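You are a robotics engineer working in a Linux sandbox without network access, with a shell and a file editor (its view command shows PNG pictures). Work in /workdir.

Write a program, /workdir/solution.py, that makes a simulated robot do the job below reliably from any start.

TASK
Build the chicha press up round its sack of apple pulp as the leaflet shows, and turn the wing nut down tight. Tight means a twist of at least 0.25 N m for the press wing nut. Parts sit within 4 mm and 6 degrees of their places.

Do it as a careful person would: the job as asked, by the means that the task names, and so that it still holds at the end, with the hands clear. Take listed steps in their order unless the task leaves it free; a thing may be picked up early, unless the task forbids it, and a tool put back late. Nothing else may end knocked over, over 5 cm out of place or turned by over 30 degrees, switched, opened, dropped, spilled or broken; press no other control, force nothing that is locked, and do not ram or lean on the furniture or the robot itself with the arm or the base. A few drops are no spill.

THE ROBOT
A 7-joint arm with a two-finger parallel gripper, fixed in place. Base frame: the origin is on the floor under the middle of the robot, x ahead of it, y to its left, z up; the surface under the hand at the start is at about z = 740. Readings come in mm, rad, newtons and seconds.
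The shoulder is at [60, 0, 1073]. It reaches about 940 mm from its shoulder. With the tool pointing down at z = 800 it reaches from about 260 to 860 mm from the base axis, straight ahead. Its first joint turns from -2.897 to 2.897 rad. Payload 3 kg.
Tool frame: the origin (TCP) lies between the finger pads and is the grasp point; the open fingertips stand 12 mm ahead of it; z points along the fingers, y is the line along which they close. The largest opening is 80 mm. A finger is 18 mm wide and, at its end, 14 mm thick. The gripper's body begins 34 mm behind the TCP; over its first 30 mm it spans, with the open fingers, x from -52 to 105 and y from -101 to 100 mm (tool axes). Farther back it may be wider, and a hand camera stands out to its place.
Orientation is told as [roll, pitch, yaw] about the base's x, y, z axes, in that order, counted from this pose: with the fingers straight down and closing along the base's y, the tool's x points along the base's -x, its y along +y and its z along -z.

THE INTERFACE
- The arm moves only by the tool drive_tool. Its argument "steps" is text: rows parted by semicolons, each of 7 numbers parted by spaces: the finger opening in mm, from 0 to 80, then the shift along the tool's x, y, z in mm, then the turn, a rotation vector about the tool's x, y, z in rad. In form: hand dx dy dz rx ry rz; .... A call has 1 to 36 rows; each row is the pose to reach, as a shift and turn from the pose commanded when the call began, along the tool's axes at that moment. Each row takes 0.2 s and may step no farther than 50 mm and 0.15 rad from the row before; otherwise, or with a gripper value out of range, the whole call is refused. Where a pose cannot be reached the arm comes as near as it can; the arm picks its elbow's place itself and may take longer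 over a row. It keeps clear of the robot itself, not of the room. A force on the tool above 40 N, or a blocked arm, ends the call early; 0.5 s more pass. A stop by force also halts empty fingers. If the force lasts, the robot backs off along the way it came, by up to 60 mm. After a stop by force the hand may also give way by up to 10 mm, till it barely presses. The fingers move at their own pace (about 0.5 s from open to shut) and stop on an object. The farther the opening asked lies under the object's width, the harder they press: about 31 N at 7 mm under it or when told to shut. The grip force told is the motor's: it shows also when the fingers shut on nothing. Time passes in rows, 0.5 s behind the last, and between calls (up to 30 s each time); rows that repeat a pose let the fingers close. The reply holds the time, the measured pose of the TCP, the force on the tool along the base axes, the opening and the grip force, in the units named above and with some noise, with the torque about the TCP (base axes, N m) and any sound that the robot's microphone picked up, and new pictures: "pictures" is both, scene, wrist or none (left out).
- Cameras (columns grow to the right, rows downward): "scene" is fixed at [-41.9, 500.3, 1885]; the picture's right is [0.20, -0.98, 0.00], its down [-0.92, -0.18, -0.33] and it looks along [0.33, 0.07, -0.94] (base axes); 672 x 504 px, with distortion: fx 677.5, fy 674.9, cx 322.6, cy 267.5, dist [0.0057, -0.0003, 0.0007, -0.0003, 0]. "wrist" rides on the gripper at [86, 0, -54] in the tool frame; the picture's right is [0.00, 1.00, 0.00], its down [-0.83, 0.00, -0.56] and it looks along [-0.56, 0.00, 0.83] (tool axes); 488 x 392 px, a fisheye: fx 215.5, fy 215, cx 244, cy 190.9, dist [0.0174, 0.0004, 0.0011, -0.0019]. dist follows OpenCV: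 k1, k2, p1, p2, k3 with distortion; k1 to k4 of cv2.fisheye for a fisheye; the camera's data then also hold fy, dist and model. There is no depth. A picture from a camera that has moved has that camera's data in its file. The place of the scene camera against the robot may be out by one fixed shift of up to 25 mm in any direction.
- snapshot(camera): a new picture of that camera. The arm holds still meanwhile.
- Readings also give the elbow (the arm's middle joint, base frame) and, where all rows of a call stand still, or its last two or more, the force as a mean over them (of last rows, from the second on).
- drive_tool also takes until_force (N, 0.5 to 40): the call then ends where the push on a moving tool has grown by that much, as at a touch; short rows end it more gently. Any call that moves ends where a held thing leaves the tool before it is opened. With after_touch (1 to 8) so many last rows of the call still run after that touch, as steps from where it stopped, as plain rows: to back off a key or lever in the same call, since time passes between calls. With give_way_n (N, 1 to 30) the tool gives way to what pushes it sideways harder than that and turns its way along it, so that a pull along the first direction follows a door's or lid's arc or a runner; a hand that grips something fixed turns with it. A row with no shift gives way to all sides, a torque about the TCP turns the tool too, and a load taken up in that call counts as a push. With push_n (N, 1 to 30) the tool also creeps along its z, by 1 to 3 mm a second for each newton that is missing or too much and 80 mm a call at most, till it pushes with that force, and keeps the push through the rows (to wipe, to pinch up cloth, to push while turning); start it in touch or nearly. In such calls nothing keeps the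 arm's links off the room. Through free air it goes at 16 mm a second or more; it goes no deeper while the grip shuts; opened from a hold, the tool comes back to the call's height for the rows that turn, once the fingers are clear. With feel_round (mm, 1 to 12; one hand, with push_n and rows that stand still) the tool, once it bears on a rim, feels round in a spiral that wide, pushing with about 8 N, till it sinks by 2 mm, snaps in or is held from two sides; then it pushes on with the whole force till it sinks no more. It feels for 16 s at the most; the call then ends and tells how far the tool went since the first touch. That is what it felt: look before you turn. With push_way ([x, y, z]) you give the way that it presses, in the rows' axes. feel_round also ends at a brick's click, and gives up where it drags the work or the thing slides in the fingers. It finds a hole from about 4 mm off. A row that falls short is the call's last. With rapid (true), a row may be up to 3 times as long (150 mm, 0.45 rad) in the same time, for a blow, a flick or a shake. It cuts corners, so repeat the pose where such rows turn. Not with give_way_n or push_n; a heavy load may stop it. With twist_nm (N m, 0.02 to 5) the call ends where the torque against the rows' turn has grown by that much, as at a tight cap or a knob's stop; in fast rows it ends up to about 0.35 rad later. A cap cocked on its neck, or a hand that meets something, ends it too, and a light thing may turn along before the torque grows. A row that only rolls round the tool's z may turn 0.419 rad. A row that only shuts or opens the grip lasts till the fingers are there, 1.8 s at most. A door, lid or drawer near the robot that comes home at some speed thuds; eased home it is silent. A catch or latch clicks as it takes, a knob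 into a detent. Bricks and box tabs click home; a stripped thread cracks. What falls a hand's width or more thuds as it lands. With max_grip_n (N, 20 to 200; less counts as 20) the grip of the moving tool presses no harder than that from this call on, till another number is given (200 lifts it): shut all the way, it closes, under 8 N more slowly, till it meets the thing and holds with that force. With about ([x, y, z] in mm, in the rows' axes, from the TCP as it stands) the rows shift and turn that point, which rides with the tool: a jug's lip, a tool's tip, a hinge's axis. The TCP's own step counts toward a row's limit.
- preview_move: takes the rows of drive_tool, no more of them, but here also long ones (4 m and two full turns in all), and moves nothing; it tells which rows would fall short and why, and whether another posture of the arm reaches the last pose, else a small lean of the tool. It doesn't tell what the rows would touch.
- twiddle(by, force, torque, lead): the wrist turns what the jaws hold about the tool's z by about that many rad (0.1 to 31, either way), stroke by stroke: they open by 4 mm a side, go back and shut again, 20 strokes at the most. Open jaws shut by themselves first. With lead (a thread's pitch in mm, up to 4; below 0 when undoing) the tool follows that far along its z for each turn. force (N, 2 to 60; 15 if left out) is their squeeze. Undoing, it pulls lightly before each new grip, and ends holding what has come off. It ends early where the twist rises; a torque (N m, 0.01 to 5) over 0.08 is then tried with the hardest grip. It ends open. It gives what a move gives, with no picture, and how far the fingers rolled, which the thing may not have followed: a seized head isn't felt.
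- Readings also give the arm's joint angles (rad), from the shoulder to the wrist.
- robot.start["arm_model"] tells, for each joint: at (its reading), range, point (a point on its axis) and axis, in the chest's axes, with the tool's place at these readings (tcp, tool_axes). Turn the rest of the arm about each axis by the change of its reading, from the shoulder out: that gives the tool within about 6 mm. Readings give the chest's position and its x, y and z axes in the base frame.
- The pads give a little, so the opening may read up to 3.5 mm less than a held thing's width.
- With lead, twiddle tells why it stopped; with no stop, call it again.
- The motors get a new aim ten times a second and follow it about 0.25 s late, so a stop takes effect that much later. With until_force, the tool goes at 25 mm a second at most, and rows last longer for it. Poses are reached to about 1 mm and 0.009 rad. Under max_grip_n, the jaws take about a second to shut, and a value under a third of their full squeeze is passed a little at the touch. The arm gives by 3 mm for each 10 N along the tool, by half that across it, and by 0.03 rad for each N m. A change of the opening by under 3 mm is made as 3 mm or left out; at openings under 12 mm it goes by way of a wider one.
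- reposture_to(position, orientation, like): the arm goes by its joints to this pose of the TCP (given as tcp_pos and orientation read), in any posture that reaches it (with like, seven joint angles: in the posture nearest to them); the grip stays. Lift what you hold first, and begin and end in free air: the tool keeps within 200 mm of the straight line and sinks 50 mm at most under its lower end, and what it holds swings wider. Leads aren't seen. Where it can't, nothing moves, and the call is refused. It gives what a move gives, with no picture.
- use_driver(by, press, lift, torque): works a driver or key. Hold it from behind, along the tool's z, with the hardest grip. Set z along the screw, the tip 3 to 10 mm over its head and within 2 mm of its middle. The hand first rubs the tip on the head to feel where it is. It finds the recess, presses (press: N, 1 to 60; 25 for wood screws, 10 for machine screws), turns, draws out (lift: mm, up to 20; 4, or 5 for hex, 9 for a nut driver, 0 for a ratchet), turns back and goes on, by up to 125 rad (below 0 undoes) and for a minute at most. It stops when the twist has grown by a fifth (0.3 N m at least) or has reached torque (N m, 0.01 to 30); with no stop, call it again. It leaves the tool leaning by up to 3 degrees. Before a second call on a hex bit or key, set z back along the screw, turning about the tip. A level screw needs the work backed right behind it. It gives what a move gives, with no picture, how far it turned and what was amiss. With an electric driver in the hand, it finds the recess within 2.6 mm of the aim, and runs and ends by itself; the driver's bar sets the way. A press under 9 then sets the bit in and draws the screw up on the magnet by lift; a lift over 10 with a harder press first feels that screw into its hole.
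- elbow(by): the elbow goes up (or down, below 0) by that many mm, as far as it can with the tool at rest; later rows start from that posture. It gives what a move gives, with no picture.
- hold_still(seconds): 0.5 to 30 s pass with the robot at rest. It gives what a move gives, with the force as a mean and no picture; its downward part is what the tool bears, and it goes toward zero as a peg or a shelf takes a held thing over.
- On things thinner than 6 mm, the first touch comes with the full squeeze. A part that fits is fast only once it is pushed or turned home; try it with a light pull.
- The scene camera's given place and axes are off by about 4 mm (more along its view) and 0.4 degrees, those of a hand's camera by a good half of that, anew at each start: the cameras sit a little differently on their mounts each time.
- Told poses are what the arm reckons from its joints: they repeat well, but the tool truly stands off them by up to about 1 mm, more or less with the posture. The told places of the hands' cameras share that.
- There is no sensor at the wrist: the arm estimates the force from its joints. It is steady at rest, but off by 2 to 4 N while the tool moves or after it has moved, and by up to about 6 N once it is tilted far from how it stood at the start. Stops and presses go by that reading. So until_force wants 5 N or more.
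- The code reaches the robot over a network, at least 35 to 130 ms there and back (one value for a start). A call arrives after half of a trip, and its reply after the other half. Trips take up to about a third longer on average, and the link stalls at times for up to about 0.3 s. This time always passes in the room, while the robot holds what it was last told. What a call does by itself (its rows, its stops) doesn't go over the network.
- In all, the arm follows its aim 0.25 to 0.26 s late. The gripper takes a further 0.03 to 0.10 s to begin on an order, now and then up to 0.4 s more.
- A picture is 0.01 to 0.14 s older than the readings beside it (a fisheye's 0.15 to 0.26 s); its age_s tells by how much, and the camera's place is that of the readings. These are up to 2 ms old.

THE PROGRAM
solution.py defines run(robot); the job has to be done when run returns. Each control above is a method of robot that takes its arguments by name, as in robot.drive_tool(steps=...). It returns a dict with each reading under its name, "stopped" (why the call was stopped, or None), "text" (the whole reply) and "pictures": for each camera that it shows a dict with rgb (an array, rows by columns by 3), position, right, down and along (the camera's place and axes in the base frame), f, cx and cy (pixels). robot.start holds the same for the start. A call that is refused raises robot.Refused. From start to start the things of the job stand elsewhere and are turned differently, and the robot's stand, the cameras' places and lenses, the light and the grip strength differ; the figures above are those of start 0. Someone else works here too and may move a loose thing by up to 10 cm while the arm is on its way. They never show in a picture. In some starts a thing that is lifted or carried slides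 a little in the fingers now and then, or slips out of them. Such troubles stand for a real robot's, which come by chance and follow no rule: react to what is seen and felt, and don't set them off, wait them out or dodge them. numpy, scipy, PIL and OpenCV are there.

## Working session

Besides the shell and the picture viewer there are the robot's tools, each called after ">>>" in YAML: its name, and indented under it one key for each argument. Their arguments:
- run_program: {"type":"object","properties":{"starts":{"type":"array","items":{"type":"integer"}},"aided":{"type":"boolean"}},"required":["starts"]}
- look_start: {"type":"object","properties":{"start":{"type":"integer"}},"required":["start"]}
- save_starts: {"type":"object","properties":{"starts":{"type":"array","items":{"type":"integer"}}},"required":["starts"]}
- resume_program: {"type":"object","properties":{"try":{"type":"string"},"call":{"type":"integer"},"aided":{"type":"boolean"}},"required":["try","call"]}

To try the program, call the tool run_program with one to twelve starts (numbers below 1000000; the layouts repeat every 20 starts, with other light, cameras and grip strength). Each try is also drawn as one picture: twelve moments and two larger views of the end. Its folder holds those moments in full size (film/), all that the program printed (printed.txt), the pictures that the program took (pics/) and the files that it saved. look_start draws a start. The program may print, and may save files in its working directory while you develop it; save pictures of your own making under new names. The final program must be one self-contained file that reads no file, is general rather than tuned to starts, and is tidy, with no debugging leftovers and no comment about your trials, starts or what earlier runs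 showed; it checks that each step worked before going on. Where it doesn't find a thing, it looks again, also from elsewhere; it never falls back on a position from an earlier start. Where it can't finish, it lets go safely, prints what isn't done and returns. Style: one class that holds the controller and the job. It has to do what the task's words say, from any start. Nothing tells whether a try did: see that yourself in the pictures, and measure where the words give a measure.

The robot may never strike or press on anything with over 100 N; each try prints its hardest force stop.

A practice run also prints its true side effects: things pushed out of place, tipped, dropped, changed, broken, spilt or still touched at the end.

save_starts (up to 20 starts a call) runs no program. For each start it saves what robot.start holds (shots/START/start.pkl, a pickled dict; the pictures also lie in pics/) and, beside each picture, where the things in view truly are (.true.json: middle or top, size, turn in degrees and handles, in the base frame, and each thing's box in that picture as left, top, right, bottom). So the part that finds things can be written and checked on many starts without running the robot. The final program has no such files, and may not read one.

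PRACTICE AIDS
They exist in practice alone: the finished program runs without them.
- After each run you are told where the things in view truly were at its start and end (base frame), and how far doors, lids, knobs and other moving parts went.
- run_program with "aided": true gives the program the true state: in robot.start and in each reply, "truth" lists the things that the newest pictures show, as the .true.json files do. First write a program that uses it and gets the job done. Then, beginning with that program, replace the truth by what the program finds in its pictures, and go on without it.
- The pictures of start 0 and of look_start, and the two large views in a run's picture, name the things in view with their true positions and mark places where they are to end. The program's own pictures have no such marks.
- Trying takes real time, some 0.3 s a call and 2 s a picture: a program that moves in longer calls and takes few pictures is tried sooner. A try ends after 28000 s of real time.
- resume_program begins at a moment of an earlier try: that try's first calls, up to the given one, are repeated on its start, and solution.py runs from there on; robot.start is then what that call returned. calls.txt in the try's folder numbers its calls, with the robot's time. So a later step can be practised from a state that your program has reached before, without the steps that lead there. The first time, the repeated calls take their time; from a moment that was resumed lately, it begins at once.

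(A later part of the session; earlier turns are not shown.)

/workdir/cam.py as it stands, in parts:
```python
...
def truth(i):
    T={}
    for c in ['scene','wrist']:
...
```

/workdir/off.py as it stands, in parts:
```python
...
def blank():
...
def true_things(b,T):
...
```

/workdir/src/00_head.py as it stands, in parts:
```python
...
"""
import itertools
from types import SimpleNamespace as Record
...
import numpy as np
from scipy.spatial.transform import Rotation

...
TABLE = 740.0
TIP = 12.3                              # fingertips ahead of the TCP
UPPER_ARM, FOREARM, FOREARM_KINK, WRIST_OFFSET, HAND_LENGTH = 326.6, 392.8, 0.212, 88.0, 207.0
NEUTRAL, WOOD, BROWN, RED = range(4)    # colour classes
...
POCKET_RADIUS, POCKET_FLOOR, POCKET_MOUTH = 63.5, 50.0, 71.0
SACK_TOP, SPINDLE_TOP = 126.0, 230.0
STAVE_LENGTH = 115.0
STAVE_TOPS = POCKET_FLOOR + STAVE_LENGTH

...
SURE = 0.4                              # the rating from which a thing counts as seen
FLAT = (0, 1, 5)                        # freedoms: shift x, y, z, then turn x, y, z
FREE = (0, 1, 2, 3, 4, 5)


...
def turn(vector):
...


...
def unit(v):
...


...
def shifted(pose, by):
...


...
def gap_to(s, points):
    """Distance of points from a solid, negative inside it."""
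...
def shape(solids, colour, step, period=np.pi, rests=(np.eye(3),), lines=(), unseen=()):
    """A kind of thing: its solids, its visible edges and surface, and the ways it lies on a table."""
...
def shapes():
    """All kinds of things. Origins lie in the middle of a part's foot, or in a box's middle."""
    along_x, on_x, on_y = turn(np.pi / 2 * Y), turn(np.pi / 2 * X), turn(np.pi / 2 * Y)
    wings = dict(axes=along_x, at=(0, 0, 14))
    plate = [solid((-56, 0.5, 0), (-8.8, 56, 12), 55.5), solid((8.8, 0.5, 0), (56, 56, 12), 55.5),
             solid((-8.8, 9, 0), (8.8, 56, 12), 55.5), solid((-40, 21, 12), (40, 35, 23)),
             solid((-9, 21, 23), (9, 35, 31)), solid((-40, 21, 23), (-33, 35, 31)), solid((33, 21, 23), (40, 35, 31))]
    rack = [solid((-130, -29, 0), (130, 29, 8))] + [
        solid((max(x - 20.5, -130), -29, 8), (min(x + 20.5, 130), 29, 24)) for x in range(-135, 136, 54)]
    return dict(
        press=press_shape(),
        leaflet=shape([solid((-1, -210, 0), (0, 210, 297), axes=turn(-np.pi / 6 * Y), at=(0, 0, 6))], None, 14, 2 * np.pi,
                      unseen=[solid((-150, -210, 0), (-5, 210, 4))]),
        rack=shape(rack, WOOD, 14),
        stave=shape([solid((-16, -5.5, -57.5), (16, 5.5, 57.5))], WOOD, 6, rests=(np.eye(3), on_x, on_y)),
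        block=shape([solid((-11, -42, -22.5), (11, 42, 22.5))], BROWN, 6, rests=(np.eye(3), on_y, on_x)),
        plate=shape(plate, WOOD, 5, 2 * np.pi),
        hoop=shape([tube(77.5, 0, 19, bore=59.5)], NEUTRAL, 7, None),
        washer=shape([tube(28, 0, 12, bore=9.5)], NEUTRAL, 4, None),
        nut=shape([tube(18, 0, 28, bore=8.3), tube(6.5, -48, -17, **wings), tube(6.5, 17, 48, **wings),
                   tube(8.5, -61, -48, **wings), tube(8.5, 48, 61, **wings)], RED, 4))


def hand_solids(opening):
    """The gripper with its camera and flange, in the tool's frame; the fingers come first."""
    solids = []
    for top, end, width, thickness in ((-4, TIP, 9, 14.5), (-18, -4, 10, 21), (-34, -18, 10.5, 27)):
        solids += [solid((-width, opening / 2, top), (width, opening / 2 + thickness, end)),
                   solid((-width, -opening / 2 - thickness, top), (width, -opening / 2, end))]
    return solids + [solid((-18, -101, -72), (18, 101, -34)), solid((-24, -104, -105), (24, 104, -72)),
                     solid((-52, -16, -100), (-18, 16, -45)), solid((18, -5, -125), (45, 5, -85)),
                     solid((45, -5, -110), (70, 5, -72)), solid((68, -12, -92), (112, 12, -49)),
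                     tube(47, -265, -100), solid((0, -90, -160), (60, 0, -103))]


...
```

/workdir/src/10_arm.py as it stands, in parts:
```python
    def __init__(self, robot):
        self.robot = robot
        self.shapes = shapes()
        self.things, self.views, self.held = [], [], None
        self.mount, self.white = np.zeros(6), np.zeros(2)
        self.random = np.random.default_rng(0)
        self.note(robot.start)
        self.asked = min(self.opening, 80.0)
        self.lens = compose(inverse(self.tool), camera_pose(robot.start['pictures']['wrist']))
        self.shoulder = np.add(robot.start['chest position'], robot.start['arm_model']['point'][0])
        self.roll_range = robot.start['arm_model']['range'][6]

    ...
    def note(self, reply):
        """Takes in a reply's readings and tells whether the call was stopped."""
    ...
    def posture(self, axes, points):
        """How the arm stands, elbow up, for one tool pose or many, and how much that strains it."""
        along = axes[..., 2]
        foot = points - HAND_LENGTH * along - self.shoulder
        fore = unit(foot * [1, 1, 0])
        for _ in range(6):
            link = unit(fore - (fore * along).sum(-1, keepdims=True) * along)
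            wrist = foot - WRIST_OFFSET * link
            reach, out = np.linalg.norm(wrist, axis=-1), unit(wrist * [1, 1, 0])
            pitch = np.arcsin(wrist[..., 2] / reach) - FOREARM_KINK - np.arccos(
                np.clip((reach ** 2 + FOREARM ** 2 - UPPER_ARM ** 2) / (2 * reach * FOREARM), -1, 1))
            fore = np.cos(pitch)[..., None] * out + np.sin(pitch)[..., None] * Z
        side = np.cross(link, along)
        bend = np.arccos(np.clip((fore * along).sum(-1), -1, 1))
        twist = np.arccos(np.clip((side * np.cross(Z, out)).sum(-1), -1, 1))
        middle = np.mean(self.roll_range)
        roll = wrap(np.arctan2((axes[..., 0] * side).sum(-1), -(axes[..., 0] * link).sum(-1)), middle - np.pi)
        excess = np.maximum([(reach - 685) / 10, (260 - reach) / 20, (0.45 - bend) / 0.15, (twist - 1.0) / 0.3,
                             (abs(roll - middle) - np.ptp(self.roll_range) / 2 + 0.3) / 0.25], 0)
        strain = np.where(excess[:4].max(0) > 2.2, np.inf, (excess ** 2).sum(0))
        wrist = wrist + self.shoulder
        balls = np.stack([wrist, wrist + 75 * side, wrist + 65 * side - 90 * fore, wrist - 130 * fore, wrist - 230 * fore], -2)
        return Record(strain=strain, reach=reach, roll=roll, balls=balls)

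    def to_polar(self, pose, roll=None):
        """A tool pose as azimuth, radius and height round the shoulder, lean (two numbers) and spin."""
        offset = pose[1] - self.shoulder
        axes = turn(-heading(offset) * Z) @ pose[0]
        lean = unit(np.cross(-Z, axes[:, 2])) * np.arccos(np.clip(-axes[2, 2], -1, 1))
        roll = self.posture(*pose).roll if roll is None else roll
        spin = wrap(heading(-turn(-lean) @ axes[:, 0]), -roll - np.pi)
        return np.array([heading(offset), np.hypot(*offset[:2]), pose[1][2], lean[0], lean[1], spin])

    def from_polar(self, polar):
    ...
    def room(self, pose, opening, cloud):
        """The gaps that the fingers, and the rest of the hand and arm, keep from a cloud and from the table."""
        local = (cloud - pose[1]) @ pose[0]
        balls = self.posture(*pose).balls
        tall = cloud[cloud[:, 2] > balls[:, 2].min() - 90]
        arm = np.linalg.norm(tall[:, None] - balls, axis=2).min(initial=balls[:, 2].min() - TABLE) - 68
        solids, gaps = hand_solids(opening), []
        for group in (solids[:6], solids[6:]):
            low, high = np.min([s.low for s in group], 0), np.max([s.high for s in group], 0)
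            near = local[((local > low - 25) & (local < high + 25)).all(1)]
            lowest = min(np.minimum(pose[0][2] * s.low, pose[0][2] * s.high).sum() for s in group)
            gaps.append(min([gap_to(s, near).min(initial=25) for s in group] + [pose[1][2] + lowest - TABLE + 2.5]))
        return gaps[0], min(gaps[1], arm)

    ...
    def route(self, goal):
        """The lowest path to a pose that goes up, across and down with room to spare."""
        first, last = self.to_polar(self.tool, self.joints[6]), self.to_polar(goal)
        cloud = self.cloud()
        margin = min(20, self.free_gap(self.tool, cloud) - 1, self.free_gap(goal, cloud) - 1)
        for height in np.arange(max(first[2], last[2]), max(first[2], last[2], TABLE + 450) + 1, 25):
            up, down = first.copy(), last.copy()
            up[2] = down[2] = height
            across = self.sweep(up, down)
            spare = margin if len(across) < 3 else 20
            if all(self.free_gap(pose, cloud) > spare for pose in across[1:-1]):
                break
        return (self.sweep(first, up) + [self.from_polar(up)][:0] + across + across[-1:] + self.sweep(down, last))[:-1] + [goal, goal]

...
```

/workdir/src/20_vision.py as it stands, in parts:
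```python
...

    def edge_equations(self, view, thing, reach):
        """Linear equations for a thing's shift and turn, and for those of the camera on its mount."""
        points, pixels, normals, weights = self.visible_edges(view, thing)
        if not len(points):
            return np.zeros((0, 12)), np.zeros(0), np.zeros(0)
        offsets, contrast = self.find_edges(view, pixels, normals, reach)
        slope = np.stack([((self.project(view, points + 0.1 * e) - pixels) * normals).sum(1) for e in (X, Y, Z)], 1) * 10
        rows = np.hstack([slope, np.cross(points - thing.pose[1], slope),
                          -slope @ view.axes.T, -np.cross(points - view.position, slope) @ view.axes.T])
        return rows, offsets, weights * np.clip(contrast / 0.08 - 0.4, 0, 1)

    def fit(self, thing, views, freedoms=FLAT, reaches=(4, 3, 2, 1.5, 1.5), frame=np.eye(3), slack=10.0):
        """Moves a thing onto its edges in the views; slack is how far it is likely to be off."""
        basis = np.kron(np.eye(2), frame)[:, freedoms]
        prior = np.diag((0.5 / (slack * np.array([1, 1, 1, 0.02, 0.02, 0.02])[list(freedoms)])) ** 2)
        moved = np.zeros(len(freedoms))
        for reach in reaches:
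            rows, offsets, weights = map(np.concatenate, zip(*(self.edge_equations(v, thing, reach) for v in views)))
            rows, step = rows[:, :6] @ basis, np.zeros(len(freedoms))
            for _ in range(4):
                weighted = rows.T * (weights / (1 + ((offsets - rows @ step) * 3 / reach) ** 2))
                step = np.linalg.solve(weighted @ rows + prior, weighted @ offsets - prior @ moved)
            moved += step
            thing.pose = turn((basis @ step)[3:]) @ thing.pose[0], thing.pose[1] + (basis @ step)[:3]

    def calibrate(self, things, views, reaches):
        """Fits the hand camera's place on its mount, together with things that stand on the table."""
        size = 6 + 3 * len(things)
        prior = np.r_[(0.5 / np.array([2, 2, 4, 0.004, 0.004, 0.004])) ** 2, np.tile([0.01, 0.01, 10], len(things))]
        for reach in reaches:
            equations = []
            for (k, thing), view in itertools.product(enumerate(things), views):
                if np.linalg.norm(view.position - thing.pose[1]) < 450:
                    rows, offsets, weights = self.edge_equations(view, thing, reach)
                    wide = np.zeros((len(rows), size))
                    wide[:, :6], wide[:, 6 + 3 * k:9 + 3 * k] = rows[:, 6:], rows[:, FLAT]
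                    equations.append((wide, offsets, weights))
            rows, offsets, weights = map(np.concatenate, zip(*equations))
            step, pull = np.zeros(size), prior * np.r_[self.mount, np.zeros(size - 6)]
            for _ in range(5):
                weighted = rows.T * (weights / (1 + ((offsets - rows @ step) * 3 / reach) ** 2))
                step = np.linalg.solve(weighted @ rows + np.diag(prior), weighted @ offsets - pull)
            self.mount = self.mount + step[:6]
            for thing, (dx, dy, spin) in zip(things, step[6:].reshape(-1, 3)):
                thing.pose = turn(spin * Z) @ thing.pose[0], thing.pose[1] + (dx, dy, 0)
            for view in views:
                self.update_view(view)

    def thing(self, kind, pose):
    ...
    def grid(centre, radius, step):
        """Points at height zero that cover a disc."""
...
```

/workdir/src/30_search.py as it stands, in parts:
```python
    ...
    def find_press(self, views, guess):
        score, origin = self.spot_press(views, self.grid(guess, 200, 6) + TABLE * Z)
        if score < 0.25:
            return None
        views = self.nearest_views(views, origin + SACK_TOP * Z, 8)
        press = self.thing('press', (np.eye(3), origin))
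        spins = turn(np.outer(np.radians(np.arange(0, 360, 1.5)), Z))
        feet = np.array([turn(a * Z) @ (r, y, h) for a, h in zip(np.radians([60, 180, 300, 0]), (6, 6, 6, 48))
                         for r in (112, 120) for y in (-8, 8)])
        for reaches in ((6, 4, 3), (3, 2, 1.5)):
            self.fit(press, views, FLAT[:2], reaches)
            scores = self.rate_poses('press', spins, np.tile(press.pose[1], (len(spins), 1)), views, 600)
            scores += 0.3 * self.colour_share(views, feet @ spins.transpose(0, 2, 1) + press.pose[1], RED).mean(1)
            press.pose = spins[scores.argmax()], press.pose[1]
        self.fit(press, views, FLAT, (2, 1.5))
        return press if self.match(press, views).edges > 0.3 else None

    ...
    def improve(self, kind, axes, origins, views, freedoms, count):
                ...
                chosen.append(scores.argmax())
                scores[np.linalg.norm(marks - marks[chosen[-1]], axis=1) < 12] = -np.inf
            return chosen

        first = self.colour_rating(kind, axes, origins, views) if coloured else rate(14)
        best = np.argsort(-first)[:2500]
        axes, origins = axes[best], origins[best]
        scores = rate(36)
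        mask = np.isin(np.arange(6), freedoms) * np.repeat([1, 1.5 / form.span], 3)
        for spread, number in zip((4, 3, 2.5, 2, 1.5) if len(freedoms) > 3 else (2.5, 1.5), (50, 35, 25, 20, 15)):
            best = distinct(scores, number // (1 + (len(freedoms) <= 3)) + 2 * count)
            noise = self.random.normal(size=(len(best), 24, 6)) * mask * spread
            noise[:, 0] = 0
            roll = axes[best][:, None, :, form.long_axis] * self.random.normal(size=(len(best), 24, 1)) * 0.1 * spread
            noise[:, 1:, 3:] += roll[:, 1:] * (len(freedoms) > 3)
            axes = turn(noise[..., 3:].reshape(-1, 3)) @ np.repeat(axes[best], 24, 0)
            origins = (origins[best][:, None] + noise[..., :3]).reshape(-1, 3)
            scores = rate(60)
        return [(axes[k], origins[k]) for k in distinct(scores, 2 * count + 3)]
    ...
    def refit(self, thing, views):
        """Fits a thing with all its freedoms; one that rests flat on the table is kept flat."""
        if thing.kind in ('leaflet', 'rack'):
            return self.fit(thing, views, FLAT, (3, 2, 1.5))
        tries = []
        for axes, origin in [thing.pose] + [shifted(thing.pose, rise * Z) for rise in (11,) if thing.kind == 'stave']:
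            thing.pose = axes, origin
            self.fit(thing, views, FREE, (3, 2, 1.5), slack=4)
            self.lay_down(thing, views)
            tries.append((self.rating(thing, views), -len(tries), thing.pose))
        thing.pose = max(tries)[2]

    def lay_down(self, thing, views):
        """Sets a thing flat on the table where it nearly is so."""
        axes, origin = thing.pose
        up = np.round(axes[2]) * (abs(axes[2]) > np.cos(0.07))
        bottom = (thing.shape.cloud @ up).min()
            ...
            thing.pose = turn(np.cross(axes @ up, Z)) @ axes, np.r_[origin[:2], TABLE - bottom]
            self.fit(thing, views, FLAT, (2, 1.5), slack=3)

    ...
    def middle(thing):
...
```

```bash
cd /workdir && python - <<'E'
p='/workdir/src/00_head.py'; s=open(p).read()
a=s.index('def hand_solids')
s=s[:a]+'''def pinches(centre, closing, up, width, half, leans, anchors, backs, flips=(1,)):
    """Grasps across two parallel faces, as tool poses in the part's frame, with the cost of a small hold."""
    across, found = np.cross(closing, up), []
    pad = np.array(list(itertools.product(np.linspace(-8, 8, 17), (0,), np.linspace(-5, 11, 17))))
    for lean, (sideways, high), back, flip in itertools.product(np.radians(leans), anchors, backs, flips):
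        along = -np.cos(lean) * up - np.sin(lean) * across
        axes = np.array([np.cross(flip * closing, along), flip * closing, along]).T
        point = sideways * across + high * up - back * along
        touched = pad @ axes.T + point
        area = ((abs(touched @ across) <= half[0]) & (abs(touched @ up) <= half[1])).sum()
        if area >= 55:
            found.append(Record(pose=(axes, point + centre), width=width, cost=max(0, (150 - area) / 45) ** 2))
    return found


def both_ways(*degrees):
    return (0, *degrees, *(-d for d in degrees))


def grasps():
    """For each kind of part, its grasps and the turns that leave it looking the same."""
    box = np.array([np.eye(3), *turn(np.pi * np.eye(3))])
    round_ = turn(np.outer(np.arange(24) * np.pi / 12, Z))
    wide, slight = both_ways(15, 30, 45, 60, 75, 90), both_ways(10, 20, 30, 45)
    along_stave = [(0, 51.5), (0, 38), (0, 20)]
    stave = (pinches(0, X, Z, 32, (5.5, 57.5), both_ways(8, 15, 22, 30, 45, 60, 75, 90), along_stave, (0, 6, 9, 12, 14.5))
             + pinches(0, Y, Z, 11, (16, 57.5), wide, along_stave, (0, 8, 16)))
    block = (pinches(0, X, Z, 22, (42, 22.5), wide, [(y, 14) for y in both_ways(15, 30, 36)], (0, 5, 11))
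             + pinches(0, Z, X, 45, (42, 11), wide, [(y, 0) for y in both_ways(20, 34)], (5, 12)))
    plate = (pinches(28 * Y + 27 * Z, X, Z, 18, (7, 4), both_ways(4, 8, 12, 20, 30), [(0, 0)], (9.2, 10.2, 11.2, 12.2), (1, -1))
             + pinches(28 * Y + 18 * Z, Y, Z, 14, (40, 5), slight, [(x, 0) for x in both_ways(25)], (8, 11), (1, -1)))
    hoop = pinches(68.5 * X + 9.5 * Z, X, Z, 18, (9, 9.5), both_ways(15, 30, 40, 45, 50, 55), [(0, 0)], (4, 6, 8, 10), (1, -1))
    washer = pinches(6 * Z, X, Z, 56, (9, 6), slight, [(0, 0)], (7.5, 10, 12))
    nut = pinches(14 * Z, Y, Z, 36, (9, 14), slight, [(0, 0)], (4, 10, 15))
    return dict(stave=(stave, box), block=(block, box), plate=(plate, box[:1]), hoop=(hoop, round_),
                washer=(washer, round_), nut=(nut, box[::3]))


'''+s[a:]
s=s.replace("def hand_solids(opening):","@functools.lru_cache\ndef hand_solids(opening):").replace("import itertools","import functools\nimport itertools")
s=s.replace('''FLAT = (0, 1, 5)                        # freedoms: shift x, y, z, then turn x, y, z
FREE = (0, 1, 2, 3, 4, 5)
''','''# How far a pose may be off: shifts along x, y, z, then turns about them.
FLAT = np.array([10, 10, 0, 0, 0, 0.2])
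FREE = np.array([4, 4, 4, 0.08, 0.08, 0.08])
IN_HAND = np.array([1.5, 0.25, 2, 0.004, 0.03, 0.004])
''')
s=s.replace('''wings = dict(axes=along_x, at=(0, 0, 14))''','''wings = dict(axes=along_x, at=(0, 0, 17))''')
open(p,'w').write(s)

p='/workdir/src/20_vision.py'; s=open(p).read()
a=s.index('    def fit('); b=s.index('    def calibrate')
s=s[:a]+'''    def fit(self, thing, views, slack=FLAT, reaches=(4, 3, 2, 1.5, 1.5), frame=None):
        """Moves a thing onto its edges in the views; slack is how far it may be off, along and about a frame."""
        axes, pivot = frame or (np.eye(3), self.middle(thing))
        basis, moved = np.kron(np.eye(2), axes) * slack, np.zeros(6)
        for reach in reaches:
            rows, offsets, weights = map(np.concatenate, zip(*(self.edge_equations(v, thing, reach, pivot) for v in views)))
            rows, step = rows[:, :6] @ basis, np.zeros(6)
            for _ in range(4):
                weighted = rows.T * (weights / (1 + ((offsets - rows @ step) * 3 / reach) ** 2))
                step = np.linalg.solve(weighted @ rows + 0.5 * np.eye(6), weighted @ offsets - 0.5 * moved)
            moved += step
            shift, spin = np.split(basis @ step, 2)
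            thing.pose = turn(spin) @ thing.pose[0], turn(spin) @ (thing.pose[1] - pivot) + pivot + shift

'''+s[b:]
s=s.replace("def edge_equations(self, view, thing, reach):","def edge_equations(self, view, thing, reach, pivot):").replace("np.cross(points - thing.pose[1], slope)","np.cross(points - pivot, slope)")
s=s.replace("self.edge_equations(view, thing, reach)","self.edge_equations(view, thing, reach, thing.pose[1])").replace("rows[:, FLAT]","rows[:, FLAT > 0]")
open(p,'w').write(s)

p='/workdir/src/30_search.py'; s=open(p).read()
s=s.replace("self.fit(press, views, FLAT[:2], reaches)","self.fit(press, views, FLAT * [1, 1, 0, 0, 0, 0], reaches)")
s=s.replace("np.isin(np.arange(6), freedoms)","(slack > 0)").replace("len(freedoms) > 3","slack.all()").replace("len(freedoms) <= 3","not slack.all()").replace("freedoms","slack").replace("with all its slack","with all its freedoms")
s=s.replace(", slack=4)",")").replace(", slack=3)",")")
open(p,'w').write(s)

p='/workdir/src/10_arm.py'; s=open(p).read()
s=s.replace("""        self.shapes = shapes()
""","""        self.shapes, self.grasps = shapes(), grasps()
""")
s=s.replace("""        twist = np.arccos(np.clip((side * np.cross(Z, out)).sum(-1), -1, 1))
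""","""        level = np.cross(Z, out)
        twist = np.arctan2((np.cross(level, side) * fore).sum(-1), (level * side).sum(-1))
""").replace("(twist - 1.0)","(abs(twist) - 1.0)")
s=s.replace("""        wrist = wrist + self.shoulder
""","""        elbow = wrist - FOREARM * (np.cos(pitch + FOREARM_KINK)[..., None] * out + np.sin(pitch + FOREARM_KINK)[..., None] * Z)
        lift = np.arctan2((elbow * out).sum(-1), elbow[..., 2]) - UPPER_ARM_KINK
        joints = np.stack([np.arctan2(out[..., 1], out[..., 0]), lift, 0 * lift, np.pi / 2 - lift - pitch, twist, bend, roll], -1)
        wrist = wrist + self.shoulder
""").replace("roll=roll, balls=balls","joints=joints, balls=balls").replace("self.posture(*pose).roll","self.posture(*pose).joints[6]")
s=s.replace(" + [self.from_polar(up)][:0]","")
s=s.replace("solids, gaps = hand_solids(opening), []","solids, gaps = hand_solids(round(opening)), []")
s+='''    def raise_elbow(self):
        """Brings the elbow back up where it has drifted aside; the hand has to be in free air."""
        joints = self.posture(*self.tool).joints
        aside = (self.reply['elbow'] - self.shoulder) @ turn(joints[0] * Z) @ Y
        if abs(aside) > 50 and self.roll_range[0] + 0.1 < joints[6] < self.roll_range[1] - 0.1:
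            with contextlib.suppress(self.robot.Refused):
                self.note(self.robot.reposture_to(position=self.reply['tcp_pos'], orientation=self.reply['orientation'],
                                                  like=joints.tolist()))

'''
open(p,'w').write(s)
p='/workdir/src/00_head.py'; s=open(p).read()
s=s.replace("import functools","import contextlib\nimport functools").replace("UPPER_ARM, FOREARM, FOREARM_KINK, WRIST_OFFSET, HAND_LENGTH = 326.6, 392.8, 0.212, 88.0, 207.0","UPPER_ARM, FOREARM, WRIST_OFFSET, HAND_LENGTH = 326.6, 392.8, 88.0, 207.0\nUPPER_ARM_KINK, FOREARM_KINK = 0.255, 0.212")
open(p,'w').write(s)
E
cat > src/40_plan.py <<'E'
    # ------------------------------------------------------------------ planning

    def places(self):
        """Where the parts go, in the leaflet's order, each with the way in: pairs of (offset outward, rise)."""
        def place(kind, angle, at, outward, way, drops=(0,)):
            facing = self.press.pose[0] @ turn(angle * Z)
            return Record(kind=kind, poses=[(facing, self.press.pose[1] + facing @ at)], outward=facing @ outward,
                          way=way, drops=drops, part=None)
        staves = [place('stave', k * np.pi / 5 + np.pi / 2, (0, -POCKET_RADIUS, POCKET_FLOOR + STAVE_LENGTH / 2), -Y,
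                        [(4, 125), (0, 28)], (0, 9, 11, 12.5, 13.7, 15)) for k in (-2, -3, -4, 5, 4, -1, 0, 1, 2, 3)]
        return staves + [
            place('hoop', 0, (0, 0, HOOP_SEAT), X, [(0, 25)]),
            *(place('plate', a, (0, 0, SACK_TOP), Y, [(8, 60), (1.5, 55), (1.5, 5)]) for a in (-np.pi / 2, np.pi / 2)),
            *(place('block', a, (21, 0, NOTCH_FLOOR + 22.5), X, [(6, 16), (0, 14)]) for a in (-np.pi / 2, np.pi / 2)),
            place('washer', 0, (0, 0, NOTCH_FLOOR + 45), X, [(0, SPINDLE_TOP - NOTCH_FLOOR - 39)]),
            place('nut', 0, (0, 0, SPINDLE_TOP), X, [(0, 8)])]

    def reach_table(self, kind, poses):
        """The tool poses of all grasps on a part in these poses, with a first cost for each."""
        options, symmetry = self.grasps[kind]
        part_axes = np.concatenate([axes @ symmetry for axes, _ in poses])
        part_origins = np.repeat([origin for _, origin in poses], len(symmetry), 0)
        axes = part_axes @ np.array([g.pose[0] for g in options])[:, None]
        points = np.einsum('sij,gj->gsi', part_axes, [g.pose[1] for g in options]) + part_origins
        tilt = np.arccos(np.clip(-axes[..., 2, 2], -1, 1))
        lowest = points[..., 2] + TIP * axes[..., 2, 2] - 9 * abs(axes[..., 2, 0])
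        usable = (tilt < 1.15) & (abs(axes[..., 2, 1]) < 0.6) & (lowest > TABLE + 0.7)
        costs = np.full(tilt.shape, np.inf)
        costs[usable] = 4 * tilt[usable] ** 2 + self.posture(axes[usable], points[usable]).strain
        return Record(axes=axes, points=points, costs=costs, part_axes=part_axes, part_origins=part_origins)

    @staticmethod
    def way_up(pose):
        """The steepest direction in which open fingers come off a part."""
        closing = pose[0][:, 1]
        return unit(Z - closing[2] * closing)

    def tightness(self, pose, opening, cloud):
        """The cost of the gaps that the hand keeps at a pose and on its way up from there."""
        cloud = cloud[np.linalg.norm(cloud - pose[1], axis=1) < 420]
        for rises in ((0,), (12, 28, 50, 80)):
            swept = np.vstack([cloud - min(rise, 28) * self.way_up(pose) - max(rise - 28, 0) * Z for rise in rises])
            gaps = np.array(self.room(pose, opening, swept))
            least = gaps if len(rises) == 1 else np.minimum(least, gaps)
            if least[0] < 0.75 or least[1] < 2:
                return np.inf
        return 0.4 * max(0, 4 - least[0]) + 0.3 * max(0, 9 - least[1])

    def best_stance(self, table, index, width, cloud, spreads, drops, limit):
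        """The cheapest way to have the hand at one grasp of a part: tool pose, part pose, opening and drop."""
        best = Record(cost=np.inf)
        for k in np.argsort(table.costs[index]):
            for (rank, spread), drop in itertools.product(enumerate(spreads), drops):
                cost = table.costs[index, k] + 0.8 * rank + 0.01 * drop ** 2
                if cost < min(best.cost, limit):
                    pose = table.axes[index, k], table.points[index, k]
                    cost += self.tightness(shifted(pose, drop * Z), width + spread, cloud)
                    if cost < min(best.cost, limit):
                        best = Record(cost=cost, tool=pose, part=(table.part_axes[k], table.part_origins[k]),
                                      opening=width + spread, drop=drop)
        return best

    def plan(self, part, place, limit):
        """The cheapest grasp that can take a part from where it is to a place, or None."""
        options = self.grasps[part.kind][0]
        pick, put = self.reach_table(part.kind, [part.pose]), self.reach_table(part.kind, place.poses)
        own = np.array([g.cost for g in options])
        bounds = own + pick.costs.min(1) + put.costs.min(1)
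        with_part, without_part, best = self.cloud(), self.cloud([part]), None
        for index in np.argsort(bounds):
            if bounds[index] >= limit:
                break
            grasp = options[index]
            start = self.best_stance(pick, index, grasp.width, with_part, (13, 7), (0,), limit - grasp.cost - put.costs[index].min())
            end = self.best_stance(put, index, grasp.width, without_part, (5,), place.drops, limit - grasp.cost - start.cost)
            if grasp.cost + start.cost + end.cost < limit:
                limit = grasp.cost + start.cost + end.cost
                best = Record(part=part, place=place, grasp=grasp, start=start, end=end, cost=limit)
        return best

    def covered(self, part):
        """Whether another loose part lies on this one or over it."""
        for other in self.things:
            if other is not part and other.kind in self.grasps and np.linalg.norm(other.pose[1] - part.pose[1]) < 200:
                points = other.shape.cloud @ other.pose[0].T + other.pose[1]
                local = (points[:, None] - np.outer(np.arange(8, 60, 6), Z) - part.pose[1]) @ part.pose[0]
                if min(gap_to(s, local).min() for s in part.shape.solids) < -2.5:
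                    return True
        return False

    def parking(self, part, rest):
        """A place on the open table where a part can rest in this way and be taken again with ease."""
        anchors = np.array([self.middle(t)[:2] for t in self.things if t.kind != 'leaflet'] + self.seen_on_table, np.float32)
        hull = cv2.convexHull(anchors)
        cells = self.grid(self.press.pose[1], 600, 20)
        cells = cells[[cv2.pointPolygonTest(hull, (x, y), True) > 10 for x, y, _ in cells]]
        cloud = self.cloud([part])
        room = cKDTree(cloud[:, :2]).query(cells[:, :2])[0]
        tall = cKDTree(cloud[cloud[:, 2] > TABLE + 70, :2]).query(cells[:, :2])[0]
        radius = np.linalg.norm(cells[:, :2] - self.shoulder[:2], axis=1)
        merit = (np.minimum(room - part.shape.span, 40) * 2 + np.minimum(tall, 190) * 0.5 - abs(radius - 540) * 0.15
                 - np.linalg.norm(cells[:, :2] - part.pose[1][:2], axis=1) * 0.03)
        spot = cells[merit.argmax()]
        poses = []
        for axes in turn(np.outer(np.arange(12) * np.pi / 6, Z)) @ rest:
            origin = spot - axes @ part.shape.middle
            poses.append((axes, np.r_[origin[:2], TABLE - (part.shape.cloud @ axes[2]).min()]))
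        return Record(kind=part.kind, poses=poses, outward=X, way=[(0, 15)], drops=(0,), parking=True)

E
python - <<'E'
p='/workdir/src/00_head.py'; s=open(p).read()
s=s.replace("STAVE_TOPS = POCKET_FLOOR + STAVE_LENGTH","HOOP_SEAT, NOTCH_FLOOR = 152.0, SACK_TOP + 23").replace("from scipy.spatial.transform","from scipy.spatial import cKDTree\nfrom scipy.spatial.transform")
open(p,'w').write(s)
E
cat >> off.py <<'E'
GR=S.grasps()
def scene(i):
    """true upright parts + detected rest"""
    b=blank(); b.grasps=GR; b.shoulder=np.array([60,0,1073.]); b.roll_range=[-3.648,2.077]
    _,T=pickle.load(open(f'/workdir/v/s{i}.pkl','rb')); tr=cam.truth(i); b.things=true_things(b,tr)
    for k,p in T:
        x=b.thing(k,p)
        if k in('press','rack','leaflet','nut') or k=='stave' and abs(p[0][2,2])<.95: b.things.append(x)
        if k=='press': b.press=x
    b.seen_on_table=[b.middle(t)[:2] for t in b.things if t.kind!='leaflet']
    return b
E
cat > t10.py <<'E'
from off import *
for i in map(int,sys.argv[1:]):
    b=scene(i); t=time.time(); out=[]
    for pl in b.places():
        parts=sorted([x for x in b.things if x.kind==pl.kind and not x.placed],key=lambda x:np.linalg.norm((x.pose[1]-b.press.pose[1])[:2]))
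        if not parts: out.append(pl.kind+':none'); continue
        x=next((x for x in parts if not b.covered(x)),parts[0]); p=b.plan(x,pl,20); d=np.linalg.norm((b.middle(x)-b.press.pose[1])[:2])
        if p: out.append('%s %.1f(t%d,%d d%.0f)'%(pl.kind[0],p.cost,np.degrees(np.arccos(-p.start.tool[0][2,2]-1e-9*np.sign(-p.start.tool[0][2,2]))),np.degrees(np.arccos(min(1,-p.end.tool[0][2,2]))),p.end.drop) if p.cost>5.5 or pl.kind!='stave' else '.')
        else:
            q=b.plan(x,b.parking(x,np.eye(3)),30); out.append('%s FAIL[r%.0f z%.1f park %s]'%(pl.kind,d,x.pose[0][2,2],q and round(q.cost,1)))
        x.pose=pl.poses[0]; x.placed=True
    print(i,'%.0fs'%(time.time()-t),' '.join(out),flush=True)
E
export OMP_NUM_THREADS=1 OPENBLAS_NUM_THREADS=1; timeout 500 python t10.py 17 1
```

```text
17 53s . . . . . . . s 7.4(t22,22 d15) . s 5.5(t30,30 d15) h 6.0(t40,40 d0) p 8.1(t8,8 d0) p 7.6(t8,8 d0) b 1.1(t15,15 d0) b 0.5(t0,0 d0) w 1.9(t10,10 d0) n 0.2(t9,10 d0)
1 67s . . . . . . . s 11.5(t30,30 d15) . . h 5.9(t40,40 d0) p 9.8(t0,0 d0) p 4.7(t8,8 d0) b 1.8(t0,0 d0) b 0.9(t15,15 d0) w 1.0(t10,10 d0) n 0.3(t9,10 d0)
```

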